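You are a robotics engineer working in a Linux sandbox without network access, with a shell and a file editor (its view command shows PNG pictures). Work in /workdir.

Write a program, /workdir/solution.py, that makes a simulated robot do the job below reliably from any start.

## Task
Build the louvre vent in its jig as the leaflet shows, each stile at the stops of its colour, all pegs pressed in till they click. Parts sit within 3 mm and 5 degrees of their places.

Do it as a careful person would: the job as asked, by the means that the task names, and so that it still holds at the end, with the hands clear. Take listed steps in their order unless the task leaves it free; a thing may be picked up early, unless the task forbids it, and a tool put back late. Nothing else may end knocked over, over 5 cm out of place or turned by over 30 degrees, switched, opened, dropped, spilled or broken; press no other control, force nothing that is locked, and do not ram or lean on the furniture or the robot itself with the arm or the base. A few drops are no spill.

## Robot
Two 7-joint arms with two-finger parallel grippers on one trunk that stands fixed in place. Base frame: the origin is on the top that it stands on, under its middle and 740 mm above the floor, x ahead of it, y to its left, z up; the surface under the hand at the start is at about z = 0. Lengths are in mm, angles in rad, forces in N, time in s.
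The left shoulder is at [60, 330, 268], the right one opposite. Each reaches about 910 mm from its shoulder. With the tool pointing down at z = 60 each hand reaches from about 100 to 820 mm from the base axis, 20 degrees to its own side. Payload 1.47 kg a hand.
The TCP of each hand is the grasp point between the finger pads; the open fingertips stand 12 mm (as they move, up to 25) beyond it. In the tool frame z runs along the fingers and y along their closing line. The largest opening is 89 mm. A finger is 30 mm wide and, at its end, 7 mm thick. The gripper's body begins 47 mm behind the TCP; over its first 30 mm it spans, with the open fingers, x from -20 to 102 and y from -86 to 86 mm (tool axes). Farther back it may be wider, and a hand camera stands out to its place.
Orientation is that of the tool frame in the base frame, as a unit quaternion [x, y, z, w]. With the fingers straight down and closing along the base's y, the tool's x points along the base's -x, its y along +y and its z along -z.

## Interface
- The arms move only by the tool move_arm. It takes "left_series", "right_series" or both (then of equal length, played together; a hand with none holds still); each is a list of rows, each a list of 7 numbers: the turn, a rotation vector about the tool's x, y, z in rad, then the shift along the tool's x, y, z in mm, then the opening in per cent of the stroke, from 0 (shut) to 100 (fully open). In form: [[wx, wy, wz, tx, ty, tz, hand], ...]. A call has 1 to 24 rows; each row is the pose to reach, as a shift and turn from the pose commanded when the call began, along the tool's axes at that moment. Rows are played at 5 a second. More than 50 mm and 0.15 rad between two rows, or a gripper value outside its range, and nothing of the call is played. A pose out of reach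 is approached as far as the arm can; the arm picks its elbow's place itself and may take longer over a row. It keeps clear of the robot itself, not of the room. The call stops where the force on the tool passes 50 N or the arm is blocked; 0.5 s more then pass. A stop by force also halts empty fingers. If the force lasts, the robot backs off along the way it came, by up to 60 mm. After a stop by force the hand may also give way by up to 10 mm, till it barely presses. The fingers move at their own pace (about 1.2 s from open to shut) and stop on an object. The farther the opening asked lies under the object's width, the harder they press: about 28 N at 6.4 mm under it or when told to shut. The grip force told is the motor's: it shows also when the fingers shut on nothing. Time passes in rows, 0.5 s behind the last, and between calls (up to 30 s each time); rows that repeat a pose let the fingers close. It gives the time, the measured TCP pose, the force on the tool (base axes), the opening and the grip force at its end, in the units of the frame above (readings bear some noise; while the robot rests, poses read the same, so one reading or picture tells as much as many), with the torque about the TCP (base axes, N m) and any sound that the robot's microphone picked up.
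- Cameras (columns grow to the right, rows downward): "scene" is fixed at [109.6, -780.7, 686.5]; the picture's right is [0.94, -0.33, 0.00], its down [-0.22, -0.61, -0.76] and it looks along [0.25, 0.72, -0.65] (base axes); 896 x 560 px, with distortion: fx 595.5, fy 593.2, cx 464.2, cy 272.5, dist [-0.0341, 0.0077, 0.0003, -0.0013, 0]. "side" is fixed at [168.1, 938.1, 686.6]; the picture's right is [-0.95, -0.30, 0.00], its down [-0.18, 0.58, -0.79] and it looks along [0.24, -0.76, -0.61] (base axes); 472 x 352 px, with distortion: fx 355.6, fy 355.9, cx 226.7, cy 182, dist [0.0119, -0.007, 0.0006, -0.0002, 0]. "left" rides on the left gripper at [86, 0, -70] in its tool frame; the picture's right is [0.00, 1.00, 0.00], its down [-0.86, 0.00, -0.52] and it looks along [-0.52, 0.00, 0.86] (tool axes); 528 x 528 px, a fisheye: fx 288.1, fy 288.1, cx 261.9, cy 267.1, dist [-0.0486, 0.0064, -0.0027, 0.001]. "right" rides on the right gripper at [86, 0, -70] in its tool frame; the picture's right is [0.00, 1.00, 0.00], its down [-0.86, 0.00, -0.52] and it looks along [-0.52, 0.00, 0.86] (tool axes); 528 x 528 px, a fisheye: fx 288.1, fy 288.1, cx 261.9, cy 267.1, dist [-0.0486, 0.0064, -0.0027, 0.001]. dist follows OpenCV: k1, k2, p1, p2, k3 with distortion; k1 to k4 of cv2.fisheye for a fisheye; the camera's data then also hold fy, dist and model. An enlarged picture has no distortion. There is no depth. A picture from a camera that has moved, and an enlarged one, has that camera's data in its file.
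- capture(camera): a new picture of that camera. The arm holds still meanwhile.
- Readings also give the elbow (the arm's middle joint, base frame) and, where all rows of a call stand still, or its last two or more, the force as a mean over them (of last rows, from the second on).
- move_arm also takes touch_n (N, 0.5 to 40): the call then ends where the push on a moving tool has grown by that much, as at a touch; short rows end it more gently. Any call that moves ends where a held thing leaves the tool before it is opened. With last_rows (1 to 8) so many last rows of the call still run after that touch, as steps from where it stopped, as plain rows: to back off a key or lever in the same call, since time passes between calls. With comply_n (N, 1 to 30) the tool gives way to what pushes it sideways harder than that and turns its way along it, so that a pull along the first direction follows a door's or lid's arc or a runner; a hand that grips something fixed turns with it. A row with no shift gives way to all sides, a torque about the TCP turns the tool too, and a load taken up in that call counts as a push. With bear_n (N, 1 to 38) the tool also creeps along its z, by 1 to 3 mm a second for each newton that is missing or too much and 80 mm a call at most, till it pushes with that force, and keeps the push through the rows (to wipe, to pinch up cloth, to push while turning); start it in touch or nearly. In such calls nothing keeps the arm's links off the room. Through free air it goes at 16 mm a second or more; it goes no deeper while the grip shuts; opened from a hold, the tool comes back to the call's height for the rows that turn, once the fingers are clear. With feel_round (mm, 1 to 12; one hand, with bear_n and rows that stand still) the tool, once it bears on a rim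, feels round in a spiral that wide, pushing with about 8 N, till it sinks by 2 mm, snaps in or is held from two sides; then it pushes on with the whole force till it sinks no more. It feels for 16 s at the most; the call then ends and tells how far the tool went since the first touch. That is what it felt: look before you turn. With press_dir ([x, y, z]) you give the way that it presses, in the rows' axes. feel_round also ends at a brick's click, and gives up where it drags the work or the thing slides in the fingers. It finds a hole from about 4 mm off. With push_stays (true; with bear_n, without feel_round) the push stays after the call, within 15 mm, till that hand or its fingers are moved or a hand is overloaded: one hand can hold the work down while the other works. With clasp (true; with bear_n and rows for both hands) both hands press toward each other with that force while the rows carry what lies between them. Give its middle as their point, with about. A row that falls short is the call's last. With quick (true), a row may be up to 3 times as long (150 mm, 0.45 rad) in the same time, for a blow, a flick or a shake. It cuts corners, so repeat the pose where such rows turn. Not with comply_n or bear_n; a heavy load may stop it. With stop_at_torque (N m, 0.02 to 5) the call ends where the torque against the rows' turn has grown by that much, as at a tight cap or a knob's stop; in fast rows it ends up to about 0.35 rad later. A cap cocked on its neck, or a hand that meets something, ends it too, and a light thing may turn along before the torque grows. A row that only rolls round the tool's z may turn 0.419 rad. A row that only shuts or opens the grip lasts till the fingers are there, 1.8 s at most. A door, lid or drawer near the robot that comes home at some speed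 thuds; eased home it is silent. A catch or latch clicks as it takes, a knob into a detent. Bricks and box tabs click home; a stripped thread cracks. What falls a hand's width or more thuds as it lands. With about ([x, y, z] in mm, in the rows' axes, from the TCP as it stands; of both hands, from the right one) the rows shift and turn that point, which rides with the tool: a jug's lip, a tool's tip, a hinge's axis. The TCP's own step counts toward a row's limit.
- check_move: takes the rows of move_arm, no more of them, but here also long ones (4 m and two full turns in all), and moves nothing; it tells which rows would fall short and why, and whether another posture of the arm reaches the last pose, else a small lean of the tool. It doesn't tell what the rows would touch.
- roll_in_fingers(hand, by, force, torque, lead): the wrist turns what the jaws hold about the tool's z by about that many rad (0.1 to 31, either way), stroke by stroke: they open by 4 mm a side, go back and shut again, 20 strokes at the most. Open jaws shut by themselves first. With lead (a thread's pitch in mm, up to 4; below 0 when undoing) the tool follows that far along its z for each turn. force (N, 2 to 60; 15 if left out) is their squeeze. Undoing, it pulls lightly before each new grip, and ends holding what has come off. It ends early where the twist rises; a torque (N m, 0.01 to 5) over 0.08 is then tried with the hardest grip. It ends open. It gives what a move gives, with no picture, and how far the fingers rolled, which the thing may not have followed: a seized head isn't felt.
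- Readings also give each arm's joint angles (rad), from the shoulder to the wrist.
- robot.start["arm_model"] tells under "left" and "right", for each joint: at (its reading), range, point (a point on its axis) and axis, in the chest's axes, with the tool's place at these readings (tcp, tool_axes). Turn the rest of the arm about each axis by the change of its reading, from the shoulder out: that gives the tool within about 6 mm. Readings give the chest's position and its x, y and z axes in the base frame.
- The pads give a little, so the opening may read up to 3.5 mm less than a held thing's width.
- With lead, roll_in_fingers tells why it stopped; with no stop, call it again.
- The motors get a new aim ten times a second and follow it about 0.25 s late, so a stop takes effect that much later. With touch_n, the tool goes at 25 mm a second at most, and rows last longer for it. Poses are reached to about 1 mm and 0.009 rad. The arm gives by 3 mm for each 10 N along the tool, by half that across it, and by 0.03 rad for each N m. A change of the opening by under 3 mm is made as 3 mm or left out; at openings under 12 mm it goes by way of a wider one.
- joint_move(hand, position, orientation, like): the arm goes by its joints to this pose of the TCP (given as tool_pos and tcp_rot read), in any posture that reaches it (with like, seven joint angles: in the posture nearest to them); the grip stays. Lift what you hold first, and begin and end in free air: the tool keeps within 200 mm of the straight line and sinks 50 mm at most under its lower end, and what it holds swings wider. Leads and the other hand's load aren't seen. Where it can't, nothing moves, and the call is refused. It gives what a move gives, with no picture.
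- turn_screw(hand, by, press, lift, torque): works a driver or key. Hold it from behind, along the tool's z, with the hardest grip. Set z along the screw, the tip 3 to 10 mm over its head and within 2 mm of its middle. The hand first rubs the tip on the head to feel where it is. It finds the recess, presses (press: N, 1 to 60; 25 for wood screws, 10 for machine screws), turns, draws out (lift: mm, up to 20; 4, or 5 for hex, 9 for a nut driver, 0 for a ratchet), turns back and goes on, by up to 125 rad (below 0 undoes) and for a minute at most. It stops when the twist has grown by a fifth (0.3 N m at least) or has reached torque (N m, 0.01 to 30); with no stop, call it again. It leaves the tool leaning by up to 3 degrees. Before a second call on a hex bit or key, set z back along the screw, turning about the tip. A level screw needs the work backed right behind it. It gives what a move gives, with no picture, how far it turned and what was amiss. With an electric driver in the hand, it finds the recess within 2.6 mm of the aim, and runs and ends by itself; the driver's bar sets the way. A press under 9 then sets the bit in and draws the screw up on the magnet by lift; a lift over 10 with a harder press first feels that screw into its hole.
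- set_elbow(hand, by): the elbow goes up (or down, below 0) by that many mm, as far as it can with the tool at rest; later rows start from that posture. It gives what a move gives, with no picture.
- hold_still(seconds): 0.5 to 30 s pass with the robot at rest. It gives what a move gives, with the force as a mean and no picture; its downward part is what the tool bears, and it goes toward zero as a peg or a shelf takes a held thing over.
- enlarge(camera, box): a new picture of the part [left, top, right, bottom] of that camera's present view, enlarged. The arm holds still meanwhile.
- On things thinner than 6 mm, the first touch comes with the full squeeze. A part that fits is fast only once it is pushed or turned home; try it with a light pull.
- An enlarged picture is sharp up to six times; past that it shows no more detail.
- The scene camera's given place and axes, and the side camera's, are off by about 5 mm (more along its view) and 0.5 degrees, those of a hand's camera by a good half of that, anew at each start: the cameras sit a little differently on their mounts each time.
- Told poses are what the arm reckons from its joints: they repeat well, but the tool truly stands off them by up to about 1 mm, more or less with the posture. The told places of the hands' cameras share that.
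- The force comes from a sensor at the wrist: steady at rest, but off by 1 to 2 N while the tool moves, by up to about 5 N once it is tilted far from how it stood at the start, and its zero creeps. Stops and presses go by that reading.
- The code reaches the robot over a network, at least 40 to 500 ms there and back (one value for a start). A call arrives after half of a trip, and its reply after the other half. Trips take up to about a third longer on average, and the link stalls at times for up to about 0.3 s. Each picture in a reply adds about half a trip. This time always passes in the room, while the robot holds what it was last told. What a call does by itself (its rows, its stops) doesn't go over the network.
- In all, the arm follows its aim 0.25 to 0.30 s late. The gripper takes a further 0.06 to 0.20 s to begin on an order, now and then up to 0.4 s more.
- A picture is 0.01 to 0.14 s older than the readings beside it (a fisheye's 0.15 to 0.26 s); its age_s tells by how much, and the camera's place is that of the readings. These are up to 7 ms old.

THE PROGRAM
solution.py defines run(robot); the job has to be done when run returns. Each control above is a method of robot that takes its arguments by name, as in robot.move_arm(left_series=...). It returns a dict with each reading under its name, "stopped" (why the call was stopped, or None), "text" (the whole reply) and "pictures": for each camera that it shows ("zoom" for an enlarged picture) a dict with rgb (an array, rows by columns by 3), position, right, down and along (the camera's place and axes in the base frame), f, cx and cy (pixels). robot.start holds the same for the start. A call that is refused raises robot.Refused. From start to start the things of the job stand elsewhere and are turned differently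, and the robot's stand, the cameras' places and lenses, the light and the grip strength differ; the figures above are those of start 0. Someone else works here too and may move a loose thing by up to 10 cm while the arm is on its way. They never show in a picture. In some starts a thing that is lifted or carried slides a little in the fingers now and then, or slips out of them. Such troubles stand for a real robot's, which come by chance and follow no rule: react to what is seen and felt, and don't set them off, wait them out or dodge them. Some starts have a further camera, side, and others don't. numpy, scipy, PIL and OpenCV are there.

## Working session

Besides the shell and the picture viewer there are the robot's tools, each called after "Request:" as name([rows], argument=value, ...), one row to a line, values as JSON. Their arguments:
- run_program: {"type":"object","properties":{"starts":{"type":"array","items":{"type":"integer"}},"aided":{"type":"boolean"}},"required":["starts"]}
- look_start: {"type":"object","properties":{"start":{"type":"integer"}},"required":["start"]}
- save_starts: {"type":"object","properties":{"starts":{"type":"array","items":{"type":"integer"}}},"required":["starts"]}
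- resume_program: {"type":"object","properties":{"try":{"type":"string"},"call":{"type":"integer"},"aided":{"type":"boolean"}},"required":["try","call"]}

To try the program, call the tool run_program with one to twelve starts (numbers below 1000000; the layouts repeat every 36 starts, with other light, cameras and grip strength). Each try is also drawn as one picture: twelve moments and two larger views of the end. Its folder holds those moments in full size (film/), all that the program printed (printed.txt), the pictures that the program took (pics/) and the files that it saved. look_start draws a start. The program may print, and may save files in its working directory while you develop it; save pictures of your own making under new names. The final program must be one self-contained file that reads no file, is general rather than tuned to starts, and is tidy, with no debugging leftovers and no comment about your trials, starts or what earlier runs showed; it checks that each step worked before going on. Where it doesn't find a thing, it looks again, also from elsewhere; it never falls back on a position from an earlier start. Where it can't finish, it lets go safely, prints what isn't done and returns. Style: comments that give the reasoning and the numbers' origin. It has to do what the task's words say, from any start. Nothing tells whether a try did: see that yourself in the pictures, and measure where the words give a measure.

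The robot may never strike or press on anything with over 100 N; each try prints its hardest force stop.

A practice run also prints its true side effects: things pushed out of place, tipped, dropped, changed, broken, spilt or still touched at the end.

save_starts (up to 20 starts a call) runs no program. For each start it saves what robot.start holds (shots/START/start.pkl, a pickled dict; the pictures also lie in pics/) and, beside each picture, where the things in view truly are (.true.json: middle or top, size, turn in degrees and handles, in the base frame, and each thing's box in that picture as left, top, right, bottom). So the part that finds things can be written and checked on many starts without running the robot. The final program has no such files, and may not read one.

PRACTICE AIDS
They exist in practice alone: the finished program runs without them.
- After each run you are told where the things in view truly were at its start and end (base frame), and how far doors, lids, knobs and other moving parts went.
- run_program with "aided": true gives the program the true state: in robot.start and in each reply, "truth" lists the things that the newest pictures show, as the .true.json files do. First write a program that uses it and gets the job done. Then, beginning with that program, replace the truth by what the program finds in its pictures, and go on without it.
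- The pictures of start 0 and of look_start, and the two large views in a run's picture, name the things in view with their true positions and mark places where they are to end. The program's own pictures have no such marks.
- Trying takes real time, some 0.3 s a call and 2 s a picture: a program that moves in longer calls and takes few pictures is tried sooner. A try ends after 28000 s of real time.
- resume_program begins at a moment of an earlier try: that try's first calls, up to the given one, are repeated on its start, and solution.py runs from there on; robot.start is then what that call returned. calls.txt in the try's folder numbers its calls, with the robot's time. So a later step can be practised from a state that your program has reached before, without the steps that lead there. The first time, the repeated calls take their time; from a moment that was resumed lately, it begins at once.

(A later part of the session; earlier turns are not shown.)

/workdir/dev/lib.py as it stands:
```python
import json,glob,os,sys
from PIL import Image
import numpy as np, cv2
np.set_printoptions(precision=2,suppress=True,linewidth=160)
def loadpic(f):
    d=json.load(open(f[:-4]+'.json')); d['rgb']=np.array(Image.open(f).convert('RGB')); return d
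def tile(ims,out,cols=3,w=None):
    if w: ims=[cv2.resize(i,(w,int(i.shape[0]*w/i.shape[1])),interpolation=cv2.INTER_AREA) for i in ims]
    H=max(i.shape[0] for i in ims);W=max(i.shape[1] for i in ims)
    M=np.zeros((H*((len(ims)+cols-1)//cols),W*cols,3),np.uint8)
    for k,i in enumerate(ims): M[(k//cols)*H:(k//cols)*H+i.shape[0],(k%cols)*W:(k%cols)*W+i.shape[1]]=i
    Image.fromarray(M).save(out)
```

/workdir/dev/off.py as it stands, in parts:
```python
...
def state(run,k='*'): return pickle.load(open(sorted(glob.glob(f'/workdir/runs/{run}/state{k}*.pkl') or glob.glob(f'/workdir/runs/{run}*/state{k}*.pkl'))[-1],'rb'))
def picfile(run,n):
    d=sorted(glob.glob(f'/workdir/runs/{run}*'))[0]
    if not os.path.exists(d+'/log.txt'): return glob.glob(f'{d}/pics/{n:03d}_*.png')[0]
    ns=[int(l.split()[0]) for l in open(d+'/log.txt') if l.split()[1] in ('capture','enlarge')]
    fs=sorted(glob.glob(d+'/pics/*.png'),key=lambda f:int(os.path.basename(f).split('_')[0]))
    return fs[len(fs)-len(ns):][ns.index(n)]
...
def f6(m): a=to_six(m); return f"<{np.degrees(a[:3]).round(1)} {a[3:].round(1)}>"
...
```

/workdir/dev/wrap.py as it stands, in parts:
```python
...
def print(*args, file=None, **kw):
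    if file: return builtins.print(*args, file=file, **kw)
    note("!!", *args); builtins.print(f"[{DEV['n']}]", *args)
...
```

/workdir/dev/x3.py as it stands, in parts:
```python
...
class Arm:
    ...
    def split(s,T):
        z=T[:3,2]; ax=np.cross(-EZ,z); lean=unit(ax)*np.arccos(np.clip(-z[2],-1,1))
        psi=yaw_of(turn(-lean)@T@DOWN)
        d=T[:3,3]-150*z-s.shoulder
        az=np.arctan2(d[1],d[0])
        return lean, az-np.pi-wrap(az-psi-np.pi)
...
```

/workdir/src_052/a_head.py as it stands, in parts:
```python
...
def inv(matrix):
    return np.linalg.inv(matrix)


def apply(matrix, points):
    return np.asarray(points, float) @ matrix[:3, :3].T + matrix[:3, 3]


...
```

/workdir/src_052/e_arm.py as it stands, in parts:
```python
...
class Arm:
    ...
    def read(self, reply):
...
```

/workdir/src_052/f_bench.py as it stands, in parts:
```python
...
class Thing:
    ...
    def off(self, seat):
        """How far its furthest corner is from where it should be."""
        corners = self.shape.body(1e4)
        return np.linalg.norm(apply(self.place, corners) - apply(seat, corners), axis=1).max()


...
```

View /tmp/m.png

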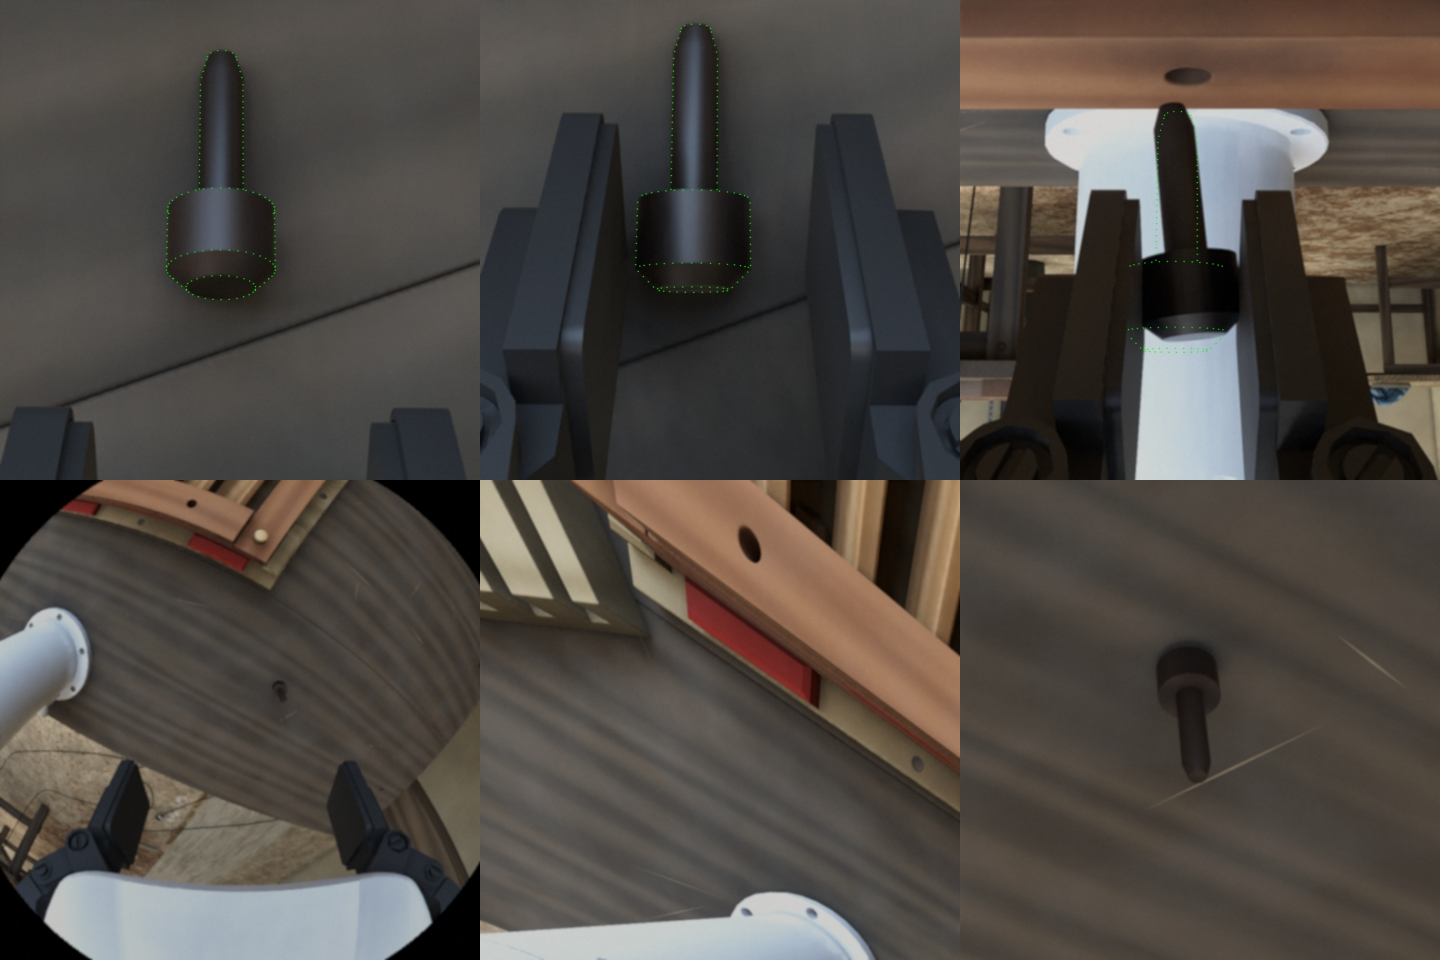

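```bash
cd /workdir && grep "calib " runs/053_start92/notes.txt | cut -c1-200; grep "\] held" runs/053_start92/notes.txt | cut -c1-80 | tail -16; n(){ awk -F'[][]' -v a=$2 -v b=$3 '$2>=a && $2<=b' runs/$1/notes.txt | grep -v "cand \|true-est" | cut -c1-140; }; echo 97; n 053_start97 812 945 | grep -v "fallen button peg.* -\?0\.[0-4][0-9] [01]\.[0-9]* [TF]\|close.* 0\.[0-4][0-9]$\|still" | head -60; for k in 830 850 870 885 900 925 960 1030; do awk -v k=$k '$1>=k' runs/053_start97/truth.txt | head -1 | grep -o "^[0-9]*\|('button peg', [^)]*)" | tr '\n' ' '; echo; done
```

```text
[51] calib right 6 [-4.1  -2.4  -1.64] [ 0.8   2.72 -1.03] [1.45 0.13 1.44] [ 3.04 -0.45 -0.05] <[48.9 35.6 35.7] [0.7 0.6 1.4]>
[51] calib left 1 [ 1.39 -1.8   3.94] [-1.44 -2.12 -3.4 ] [-0.01  0.01  0.11] [-0.13  0.1  -0.17] [0.21]
[111] held 0.74 <[ 0.   0.2 -0.1] [ 2.1 -0.8 -0.1]>
[133] held 0.76 <[-0.2  0.2 -0. ] [ 1.5 -0.9  0. ]>
[171] held 0.68 <[ 0.7 -0.   0.1] [ 0.1 -1.  -1.1]>
[220] held 0.66 <[ 0.6 -0.   0. ] [-0.3 -0.8 -1.9]>
[256] held 0.65 <[ 0.9 -0.  -0.1] [ 0.1 -1.2 -0.7]>
[297] held 0.61 <[ 0.6  0.  -0. ] [ 0.1 -0.9  1. ]>
[338] held 0.52 <[0.4 0.  0.1] [ 0.  -0.7  0.1]>
[365] held 0.73 <[ 0.3 -0.1  0.2] [ 0.3 -1.2 -0.2]>
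[389] held 0.73 <[-0.6 -0.3 -0.1] [ 0.3  1.3 -1. ]>
[418] held 0.68 <[ 0.5 -0.9 -0. ] [-0.7  0.2 -0.5]>
[443] held 0.64 <[ 0.2 -1.9  0. ] [-1.2 -0.4 -0.5]>
[468] held 0.62 <[ 0.3 -1.4  0. ] [-1.2  1.  -0.5]>
[492] held 0.74 <[ 0.  0. -0.] [-1.8 -0.7  1.2]>
[546] held 0.73 <[-0.1 -0.2 -0.1] [-1.1  0.6 -1.7]>
[570] held 0.76 <[-0.  -0.1 -0.2] [-2.   1.   0.2]>
[596] held 0.29 <[-1.1  4.4  0. ] [-1.4 -0.3 -2.6]>
97
[814] confirm button peg left 0.71 <[ 0.1 -0.   0.8] [0.2 0.4 0.6]>
[816] confirm button peg left 0.70 <[0.  0.5 0. ] [-0.2 -0.2  0.5]>
[821] !! button peg: the button peg slipped out of the fingers
[831] close [159.67  -5.98   5.85] 0.76
[833] take <[  0.1 114.4  -0. ] [-36.2   0.   26.9]> (0, 0, 4.5, 0)
[836] confirm button peg left 0.59 <[-0.2 -1.   0. ] [-0.1  0.1  0.5]>
[838] drag [-10.47  25.97   0.  ] <[-0.1 -0.2 -0.1] [-28.5  -0.5  -0.4]> [-0.7 -1.2  3.5]
[839] !! button peg: the button peg had to be drawn into the open
[848] close [161.56  -7.45   5.47] 0.76
[850] take <[76.7 76.4 64.1] [-33.    0.1  27.9]> (0, 0, 3, 0)
[853] confirm button peg left 0.74 <[ 0.5 -0.2 -0. ] [-1.1 -0.5  0.4]>
[855] drag [-16.8   -6.46   0.  ] <[ 0.2 -0.2 -0.1] [18.2 -0.7  1.4]> [-0.4 -1.5  3.8]
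[856] !! button peg: the button peg had to be drawn into the open
[865] close [153.03 -11.19   5.13] 0.70
[867] take <[ -0.  114.3   0. ] [-31.5  -0.   16.1]> (0, 0, 1.5, 0)
[870] confirm button peg left 0.71 <[-0.3 -1.6  0. ] [-3.5  0.9  0.2]>
[872] drag [-6.84 16.65  0.  ] <[-0.1  0.8  0.3] [-15.4  -0.8   0.2]> [ 0.9 -4.3  5.5]
[873] !! button peg: the button peg had to be drawn into the open
[882] close [145.91   2.71   5.62] 0.75
[884] take <[  0.2 116.9  -0.1] [-25.    0.1   6.7]> (np.float64(6.6), np.float64(11.6), 4.2, 2)
[887] confirm button peg left 0.68 <[-0.5 -1.4 -2.3] [-2.6  0.1  0.3]>
[889] !! button peg: the button peg did not come between the fingers
[898] close [145.87   2.7    5.86] 0.75
[900] take <[  0.2 116.9  -0.1] [-25.    0.1   6.7]> (np.float64(6.6), np.float64(16.6), 3.2, 2)
[903] confirm button peg left 0.63 <[-0.4 -1.4 -0. ] [-2.  -0.1  0.3]>
[905] confirm button peg left 0.72 <[ 0.  -0.1  0. ] [2.5 0.  0.4]>
[908] !! button peg: the button peg was not gripped
[930] close [150.65   3.3    4.37] 0.73
[932] take <[76.9 76.4 64. ] [-18.3   0.1  22.5]> (np.float64(38.4), np.float64(48.4), 4.0, 2)
[940] confirm button peg right 0.64 <[0.7 0.9 0. ] [-1.1 -0.7  2.4]>
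[942] confirm button peg right 0.00 <[-0.  0.  0.] [0. 0. 0.]>
[943] !! button peg: the button peg did not come between the fingers
830 ('button peg', [475.0, 59.0, 7.0]) ('button peg', [406.0, 119.0, 57.0]) 
850 ('button peg', [477.0, 57.0, 7.0]) ('button peg', [406.0, 119.0, 57.0]) 
870 ('button peg', [468.0, 53.0, 7.0]) ('button peg', [406.0, 119.0, 57.0]) 
885 ('button peg', [461.0, 68.0, 6.0]) ('button peg', [406.0, 119.0, 57.0]) 
900 ('button peg', [461.0, 68.0, 6.0]) ('button peg', [406.0, 119.0, 57.0]) 
925 ('button peg', [466.0, 69.0, 6.0]) ('button peg', [406.0, 119.0, 57.0]) 
960 ('button peg', [466.0, 69.0, 6.0]) ('button peg', [406.0, 119.0, 57.0]) 
1030 ('button peg', [465.0, 69.0, 6.0]) ('button peg', [406.0, 119.0, 57.0]) 
```

```bash
cd /workdir && cat > /tmp/q.py <<'EOF'
exec(open('/workdir/dev/off.py').read())
run='053_start97'
ims=[]
for n in (830,847,887,905,940,942): 
    try: ims.append(loadpic(picfile(run,n))['rgb'])
    except Exception as e: print(n,e)
tile(ims,'/tmp/m.png',3,440)
st=state(run)
print([(n,f6(d['place'])) for n,d in st['things'] if n=='leaflet'], st['back'])
EOF
python3 /tmp/q.py; sed -n '817,821p;888p;904p;906,907p;941p' runs/053_start97/log.txt | cut -c1-200; grep -n "def make_leaflet" -A22 src/b0_shape.py
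```

```text
[('leaflet', '<[ 0.1 -0.5  4.3] [174.7 -46.5   3.7]>')] 364.7290092856754
817 move_arm left {'left_series': 1} 1.5s 1173.2 [444.2 500.3  28.4] [-0.1 -0.9  2.4] 15.5 [ 0.21  0.48 -0.28  2.2  -0.81  1.    2.57] None {'left_mean force': [-0.37, -0.94, 3.0], 'right_mean force':
818 move_arm left {'left_series': 3} 1.5s 1174.5 [443.  500.5  62.8] [-0.5 -0.9  1.7] 15.5 [ 0.22  0.38 -0.29  2.22 -0.8   1.07  2.52] None
819 check_move left {'left_series': 21} 1.7s every row is in reach
820 move_arm left {'left_series': 16} 3.9s 1180.4 [443.1 279.7 153.4] [-0.7 -0.4  1.6] 15.5 [ 0.36  0.1   0.08  2.2  -0.57  1.31  1.12] None
821 move_arm left {'left_series': 16} 3.7s 1184.4 [444.6  53.6 116.5] [-0.7 -0.9  1.5] 0.0 [ 0.52  0.39  0.35  1.91 -0.63  1.27 -0.14] stopped in row 16 (left hand): the held thing left the tool; the 
888 move_arm left {'left_series': 4, 'touch_n': 4} 6.2s 1335.0 [465.9  53.7  35.6] [-0.3 -1.5  1.2] 11.5 [ 0.38  0.32  0.21  2.37  0.28  0.23 -0.9 ] stopped in row 4 (left hand): the force on the tool
904 move_arm left {'left_series': 4, 'touch_n': 4} 6.2s 1368.7 [466.9  53.6  33.9] [-0.2 -1.6  1.5] 16.7 [ 0.38  0.33  0.2   2.35  0.37  0.27 -0.98] stopped in row 4 (left hand): the force on the tool
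906 move_arm left {'left_series': 1} 5.9s 1370.7 [467.3  52.8  35.2] [-0.2 -2.1  3.3] 0.0 [ 0.38  0.33  0.2   2.35  0.37  0.27 -0.98] None {'left_mean force': [-0.14, -1.92, 2.63], 'right_mean force':
907 move_arm left {'left_series': 1} 2.9s 1371.9 [466.4  53.6  34. ] [-0.3 -1.5  0.8] 16.7 [ 0.38  0.33  0.2   2.35  0.37  0.27 -0.98] None {'left_mean force': [-0.14, -1.74, 1.87], 'right_mean force'
941 move_arm right {'right_series': 4, 'touch_n': 4} 3.0s 1434.7 [464.9  69.9  23. ] [ 1.1  0.8 -0.1] 48.7 [ 0.4   0.66  0.43  1.8  -0.39  0.77 -2.31] None
284:def make_leaflet():
285-    """From the middle of its lower edge, x toward its back: an A3 board that leans by 30 degrees."""
286-    leaflet, lean = Shape("leaflet"), turn(EY, np.pi / 6)
287-    leaflet.line((0, -210, 0), (0, 210, 0), 6.0)
288-    for y in (-210, 210):
289-        leaflet.line((0, y, 0), apply(lean, (0, y, 297)), 4.0)
290-        leaflet.patch("bench", -8, 8, y * 1.06, y * 1.12, 0)
291-        leaflet.patch("white", 8, 14, y * 0.8, y * 0.94, 0)
292-    leaflet.patch("white", 5, 5, -180, 180, 0)
293-    leaflet.patch("bench", -8, -8, -180, 180, 0)
294-    middle, half = box(0, 8, -210, 210, 0, 297)
295-    leaflet.boxes.append((lean @ middle, half))
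296-    leaflet.solid(0, LEAFLET_FOOT, -210, 210, 0, 4)
297-    leaflet.solid(100, LEAFLET_FOOT, -140, 140, 0, 160)     # its prop
298-    return leaflet
299-
300-
301-JIG, RAIL, BEAD, SLAT, BLOCK = make_jig(), make_rail(), make_bead(), Slat(), make_block()
302-LEAFLET = make_leaflet()
303-RACK = Shape("rack")                        # x along the slats that stand in it
304-RACK.solid(-45, 45, -78, 78, 0, 22)
305-POST = Shape("post")                        # an arm's foot, or the camera's pole between them
306-POST.solid(-62, 62, -45, 45, 0, 340)
```

View /tmp/m.png

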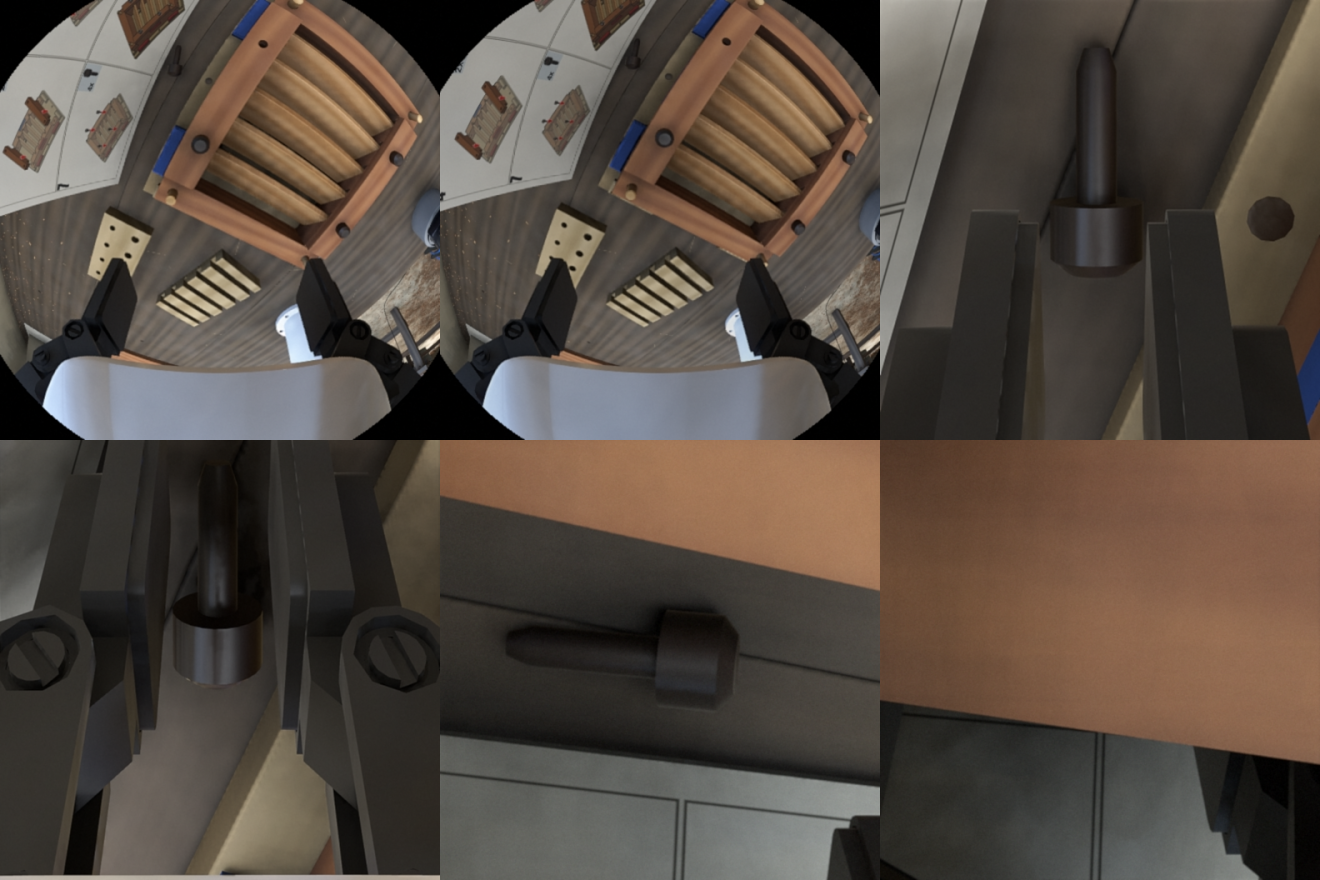

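```bash
cd /workdir && n(){ awk -F'[][]' -v a=$2 -v b=$3 '$2>=a && $2<=b' runs/$1/notes.txt | grep -v "cand \|true-est" | cut -c1-130; }; n 053_start99 668 1080 | grep -v "fallen button peg.* -\?0\.[0-4][0-9] [01]\.[0-9]* [TF]\|close.* 0\.[0-4][0-9]$\|still" | sed 's/np.float64//g; s/button peg/bp/g' | head -64; python3 - <<'EOF'
import re
last=None
for l in open('/workdir/runs/053_start99/truth.txt'):
    n=int(l.split()[0]); v=re.findall(r"'button peg', (\[[^\]]*\])",l)
    if n>660 and v!=last: print(n,v); last=v
EOF
```

```text
[672] confirm bp right 0.66 <[-5.9  0.7  1.2] [ 1.8 -0.2  3.6]>
[674] confirm bp right 0.70 <[0.1 0.5 0. ] [-0.2 -0.8 -0. ]>
[680] !! bp: the bp slipped out of the fingers
[693] close [-143.07  -48.36    5.41] 0.61
[695] take <[153.8  -0.1  93.5] [-16.9   0.   54. ]> ((16.0), (21.0), 3.7, 2)
[700] confirm bp right 0.65 <[ 0.3 -0.9  0. ] [-0.   0.  -0.4]>
[702] !! bp: the bp did not come between the fingers
[715] close [-142.85  -48.18    4.87] 0.61
[718] take <[  0.1 117.   -0. ] [-17.2   0.   53.8]> ((16.0), (21.0), 3.7, 2)
[725] confirm bp right 0.67 <[0.1 1.  0. ] [-0.3  1.   0.9]>
[727] !! bp: the bp did not come between the fingers
[744] close [-142.59  -48.4     5.64] 0.64
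[746] take <[153.7  -0.   93.7] [-17.    0.   53.9]> ((16.0), (21.0), 3.7, 2)
[751] confirm bp right 0.60 <[ 0.3 -0.9  0. ] [ 0.5 -0.4 -0.2]>
[753] !! bp: the bp did not come between the fingers
[766] close [-143.04  -48.05    4.44] 0.66
[769] take <[  0.1 116.4  -0.1] [-17.4   0.   53.7]> ((16.0), (21.0), 3.7, 2)
[777] confirm bp right 0.61 <[-0.4  0.3 -0. ] [-0.8  0.8  1.1]>
[779] !! bp: the bp did not come between the fingers
[796] close [-142.93  -48.42    5.09] 0.65
[798] take <[153.5  -0.1  93.9] [-17.1   0.   53.9]> ((16.0), (21.0), 3.7, 2)
[803] confirm bp right 0.65 <[ 0.3 -1.1  0. ] [-0.5  0.1 -0.2]>
[805] confirm bp right 0.51 <[-0.   0.3 -0. ] [-0.  -0.2 -1.3]>
[808] !! bp: the bp was not gripped
[821] close [-137.23  -47.67    8.86] 0.61
[828] take <[137.7  -0.  115.9] [-17.1   0.   34.4]> ((16.0), (26.0), 0.0, 2)
[835] confirm bp left 0.71 <[ 0.5 -0.8  0. ] [-0.3 -0.6 -0.2]>
[837] confirm bp left 0.64 <[-0.  -0.2 -0. ] [-0.3  0.1  0.1]>
[851] take <[  0.  148.5  -0. ] [-18.1   0.   46.6]> ((16.0), (26.0), 0.0, 0)
[857] confirm bp right 0.68 <[-2.8 -0.4  0.1] [2.9 0.6 2.1]>
[859] !! bp: the bp did not come between the fingers
[878] confirm bp right 0.62 <[1.  0.7 0. ] [ 0.3 -0.4  1.4]>
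[879] close [120.85 377.42   6.74] 0.61
[881] take <[  0.5 149.1  -0.2] [-17.9   0.1  46.8]> ((16.0), (21.0), 1.0, 0)
[885] confirm bp right 0.69 <[-0.   0.1 -0.8] [ 1.6  1.  -0.4]>
[887] confirm bp right 0.63 <[0.2 0.6 0. ] [-0.1 -0.1  0.3]>
[891] !! bp: the bp slipped out of the fingers
[905] close [ 73.19 400.3    7.99] 0.57
[907] take <[  0.6 149.5  -0.2] [-17.8   0.2  46.9]> ((16.0), (21.0), 1.0, 0)
[911] confirm bp right 0.67 <[ 0.   0.5 -0.8] [ 2.5 -0.4 -1.5]>
[913] confirm bp right 0.26 <[1.7 0.2 0. ] [-0.7  0.6  0.2]>
[914] !! bp: the bp did not come between the fingers
[928] close [ 68.26 401.31   7.41] 0.58
[930] take <[  0.4 142.6  -0.1] [-18.9   0.1  45.4]> ((16.0), (26.0), (1.0655136768628677), 0)
[934] confirm bp right 0.65 <[-0.1  1.2  0. ] [ 2.   0.3 -0.7]>
[936] confirm bp right 0.65 <[0.  0.5 0. ] [-0.8  0.   1. ]>
[943] held 0.79 <[-0.9 -0.6 -0. ] [-1.   0.1 -1.8]>
[943] holder 0.77 <[-0. -0.  0.] [ 0. -0. -0.]>
[945] in 17.86 <[-0.  -0.5 -0. ] [  1.    0.5 -17.3]> [0.  0.  0.4] [-0.17  0.17  0.  ]
[949] ===== 26 bp 1823s
[955] touch <[-0.1 -0.  -0. ] [ -3.6  -0.3 -11.1]> [0.1 0.1 1. ]
[956] press <[-0.3  0.7 -0.1] [-3.9  0.2 -6.8]> [ 2.7  6.  19.5] 0
[957] press <[ 0.2  2.1 -0.2] [-4.4  0.3 -6. ]> [ 2.8  5.5 27.9] 0
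[958] press <[ 0.4  3.9 -0.4] [-4.4 -2.  -1.3]> [ 4.   8.  37.2] 1
[959] ===== 27 bp 1877s
[966] take <[ -0.2 100.    0.1] [-17.1  -0.1  34.4]> ((16.0), (26.0), 0.0, 2)
[971] confirm bp right 0.61 <[-1.1 -1.4  0.7] [-1.1  0.9  0.5]>
[973] confirm bp right 0.61 <[0.4 0.1 0. ] [0.2 0.3 0.3]>
[982] take <[ -0.2 148.7   0.1] [-18.1  -0.1  46.7]> ((16.0), (26.0), 0.0, 0)
[985] confirm bp right 0.65 <[-0.8 -0.4  0.3] [ 1.1  1.4 -3.5]>
[987] confirm bp right 0.64 <[0.  0.8 0. ] [-0.5  0.1  0.2]>
[994] held 0.75 <[-0.1 -0.2  0. ] [0.1 1.1 0.8]>
[994] holder 0.73 <[ 0.1 -0.  -0.2] [-0.2 -1.  -0.4]>
[996] in 16.19 <[ 0.  -0.2 -0.2] [-0.1 -0.3 -1.3]> [ 0.1 -0.1  0.7] [0.11 0.22 0.  ]
661 ['[577.0, 1.0, 6.0]', '[502.0, 43.0, 6.0]']
838 ['[577.0, 1.0, 6.0]', '[501.0, 41.0, 7.0]']
839 ['[577.0, 1.0, 6.0]', '[501.0, 40.0, 42.0]']
840 ['[577.0, 1.0, 6.0]', '[501.0, 40.0, 41.0]']
841 ['[577.0, 1.0, 6.0]', '[436.0, 42.0, 42.0]']
842 ['[577.0, 1.0, 6.0]', '[435.0, 42.0, 7.0]']
843 ['[577.0, 1.0, 6.0]', '[437.0, 42.0, 6.0]']
888 ['[577.0, 1.0, 6.0]', '[439.0, 43.0, 6.0]']
889 ['[577.0, 1.0, 6.0]', '[437.0, 43.0, 40.0]']
890 ['[577.0, 1.0, 6.0]', '[437.0, 43.0, 41.0]']
891 ['[577.0, 1.0, 6.0]', '[394.0, 66.0, 7.0]']
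892 ['[577.0, 1.0, 6.0]', '[389.0, 66.0, 7.0]']
912 ['[577.0, 1.0, 6.0]', '[392.0, 66.0, 6.0]']
913 ['[577.0, 1.0, 6.0]', '[391.0, 66.0, 6.0]']
914 ['[577.0, 1.0, 6.0]', '[384.0, 66.0, 7.0]']
937 ['[577.0, 1.0, 6.0]', '[385.0, 66.0, 6.0]']
938 ['[577.0, 1.0, 6.0]', '[385.0, 66.0, 41.0]']
940 ['[577.0, 1.0, 6.0]', '[174.0, -193.0, 86.0]']
941 ['[577.0, 1.0, 6.0]', '[176.0, -316.0, 87.0]']
942 ['[577.0, 1.0, 6.0]', '[227.0, -390.0, 89.0]']
944 ['[577.0, 1.0, 6.0]', '[225.0, -390.0, 86.0]']
945 ['[577.0, 1.0, 6.0]', '[224.0, -390.0, 66.0]']
956 ['[577.0, 1.0, 6.0]', '[224.0, -390.0, 62.0]']
958 ['[577.0, 1.0, 6.0]', '[223.0, -390.0, 57.0]']
974 ['[579.0, 0.0, 6.0]', '[223.0, -390.0, 57.0]']
975 ['[578.0, 0.0, 41.0]', '[223.0, -390.0, 57.0]']
976 ['[579.0, 0.0, 41.0]', '[223.0, -390.0, 57.0]']
977 ['[438.0, 43.0, 43.0]', '[223.0, -390.0, 57.0]']
978 ['[438.0, 43.0, 7.0]', '[223.0, -390.0, 57.0]']
979 ['[438.0, 42.0, 6.0]', '[223.0, -390.0, 57.0]']
988 ['[438.0, 43.0, 6.0]', '[223.0, -390.0, 57.0]']
989 ['[438.0, 41.0, 40.0]', '[223.0, -390.0, 57.0]']
991 ['[445.0, -132.0, 71.0]', '[223.0, -390.0, 57.0]']
992 ['[454.0, -271.0, 135.0]', '[223.0, -390.0, 57.0]']
993 ['[409.0, -282.0, 92.0]', '[223.0, -390.0, 57.0]']
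995 ['[411.0, -281.0, 88.0]', '[223.0, -390.0, 57.0]']
996 ['[411.0, -282.0, 83.0]', '[223.0, -390.0, 57.0]']
997 ['[411.0, -281.0, 86.0]', '[223.0, -390.0, 57.0]']
998 ['[408.0, -282.0, 86.0]', '[223.0, -390.0, 57.0]']
999 ['[408.0, -282.0, 71.0]', '[223.0, -390.0, 57.0]']
1000 ['[408.0, -282.0, 74.0]', '[223.0, -390.0, 57.0]']
1001 ['[409.0, -281.0, 74.0]', '[223.0, -390.0, 57.0]']
1002 ['[407.0, -281.0, 67.0]', '[223.0, -390.0, 57.0]']
1012 ['[407.0, -281.0, 61.0]', '[223.0, -390.0, 57.0]']
1013 ['[406.0, -281.0, 57.0]', '[223.0, -390.0, 57.0]']
```

```bash
cd /workdir && cat > /tmp/q.py <<'EOF'
exec(open('/workdir/dev/off.py').read())
run='053_start99'
ims=[]
for n in (692,700,725,805,820,821): 
    try: ims.append(loadpic(picfile(run,n))['rgb'])
    except Exception as e: print(n,e)
tile(ims,'/tmp/m.png',3,420)
st=state(run)
print([(n,f6(d['place'])) for n,d in st['things'] if n in('leaflet','post','button peg')], st['back'])
for a in st['arms']: print(a['side'],apply(inv(a['origin']),a['told_shoulder']))
EOF
python3 /tmp/q.py; sed -n '701p;726p;804p;806p' runs/053_start99/log.txt | cut -c1-170;  awk -F'[][]' '$2>=1013 && $2<=1140' runs/053_start99/notes.txt | grep -v "cand \|true-est" | cut -c1-130 | head; sed -n '1018,1074p' runs/053_start99/log.txt | cut -c1-150 | awk '{k=$2 $3 $4 $5 $6; print}' | grep check_move | sed 's/^[0-9]* //; s/[0-9.]*s / /' | cut -c1-140 | sort | uniq -c | sort -rn | head -8; ls runs/053_start99/*.pkl | tail -12 | xargs -n1 basename | tr '\n' ' '
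```

```text
[('post', '<[0.  0.  0.1] [-316.   340.7    0. ]>'), ('post', '<[0.  0.  0.1] [-255.3   11.     0. ]>'), ('post', '<[0.  0.  0.1] [-256.7  671.     0. ]>'), ('leaflet', '<[ 0.  -1.8  0.9] [201.3   6.1   3. ]>'), ('button peg', '<[ 0.  0. 90.] [-90.2  54.6  38.9]>'), ('button peg', '<[  0.   0. 180.] [91.4 54.4 38.4]>'), ('button peg', '<[ 80.1  61.5 -80.2] [-132.3  -29.1    8.8]>'), ('button peg', '<[  0.   0. 150.] [-90.2 -53.4  39.6]>')] 391.2546493717208
right [-256.44    5.8   268.62]
left [-255.28  665.76  267.55]
701 move_arm right {'right_series': 4, 'touch_n': 4} 6.4s 983.7 [ 166.  -415.1   32. ] [-1.5  0.   1.6] 20.3 [-0.28 -1.81 -1.67  3.15 -1.37  1.8   1.6 ] stopped in row 4 
726 move_arm right {'right_series': 4, 'touch_n': 4} 4.5s 1027.3 [ 166.2 -418.7   34.4] [-1.5 -0.3  1. ] 20.8 [-0.31 -1.14 -1.33  3.16 -0.99  1.18 -1.77] stopped in row 3
804 move_arm right {'right_series': 4, 'touch_n': 4} 6.3s 1159.7 [ 165.7 -414.6   31.9] [-0.6  0.   0.8] 21.3 [-0.29 -1.84 -1.68  3.15 -1.39  1.83  1.61] stopped in row 4
806 move_arm right {'right_series': 1} 4.2s 1161.3 [ 165.6 -416.    35.3] [-1.  -3.1 11.7] 0.0 [-0.28 -1.84 -1.66  3.14 -1.36  1.84  1.62] None {'left_mean force': [-0.21
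[1013] press <[-0.2  0.   0.1] [-0.1 -1.9 -1.4]> [ 0.4 -0.7  1.1] 1
[1014] ===== 29 button peg 2039s
[1018] still cover bead 0.81 <[-0.   0.   0.4] [-0.1 -0.2 -0. ]> <[-0.  0.  0.] [ 0.4 -0.4 -0. ]>
[1074] !! button peg: no hand can bring the button peg to its place
[1078] still cover bead 0.82 <[-0.   0.   0.3] [-0.1  0.  -0. ]> <[-0.   0.   0.4] [-0.1 -0.2 -0. ]>
[1134] !! button peg: no hand can bring the button peg to its place
      6 check_move right {'right_series': 7}  right hand would fall short: row 7 (row 7: the arm would meet the robot's body; short by 4.0 mm and 0.
      6 check_move right {'right_series': 6}  right hand would fall short: row 6 (row 6: the arm would meet the robot's body; short by 4.0 mm and 0.
      6 check_move right {'right_series': 5}  right hand would fall short: row 5 (row 5: the arm would meet the robot's body; short by 29.0 mm and 0
      6 check_move right {'right_series': 4}  right hand would fall short: row 4 (row 4: the arm would meet the robot's body; short by 29.0 mm and 0
      6 check_move right {'right_series': 3}  right hand would fall short: row 3 (row 3: the arm would meet the robot's body; short by 29.0 mm and 0
      6 check_move right {'right_series': 2}  right hand would fall short: row 2 (row 2: the arm would meet the robot's body; short by 29.0 mm and 0
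      5 check_move right {'right_series': 5}  right hand would fall short: row 5 (row 5: the arm would meet the robot's body; short by 51.0 mm and 0
      5 check_move right {'right_series': 4}  right hand would fall short: row 4 (row 4: the arm would meet the robot's body; short by 51.0 mm and 0
state18_516.pkl state19_525.pkl state20_534.pkl state21_542.pkl state22_566.pkl state23_591.pkl state24_634.pkl state25_642.pkl state26_949.pkl state27_959.pkl state28_1006.pkl state29_1014.pkl 
```

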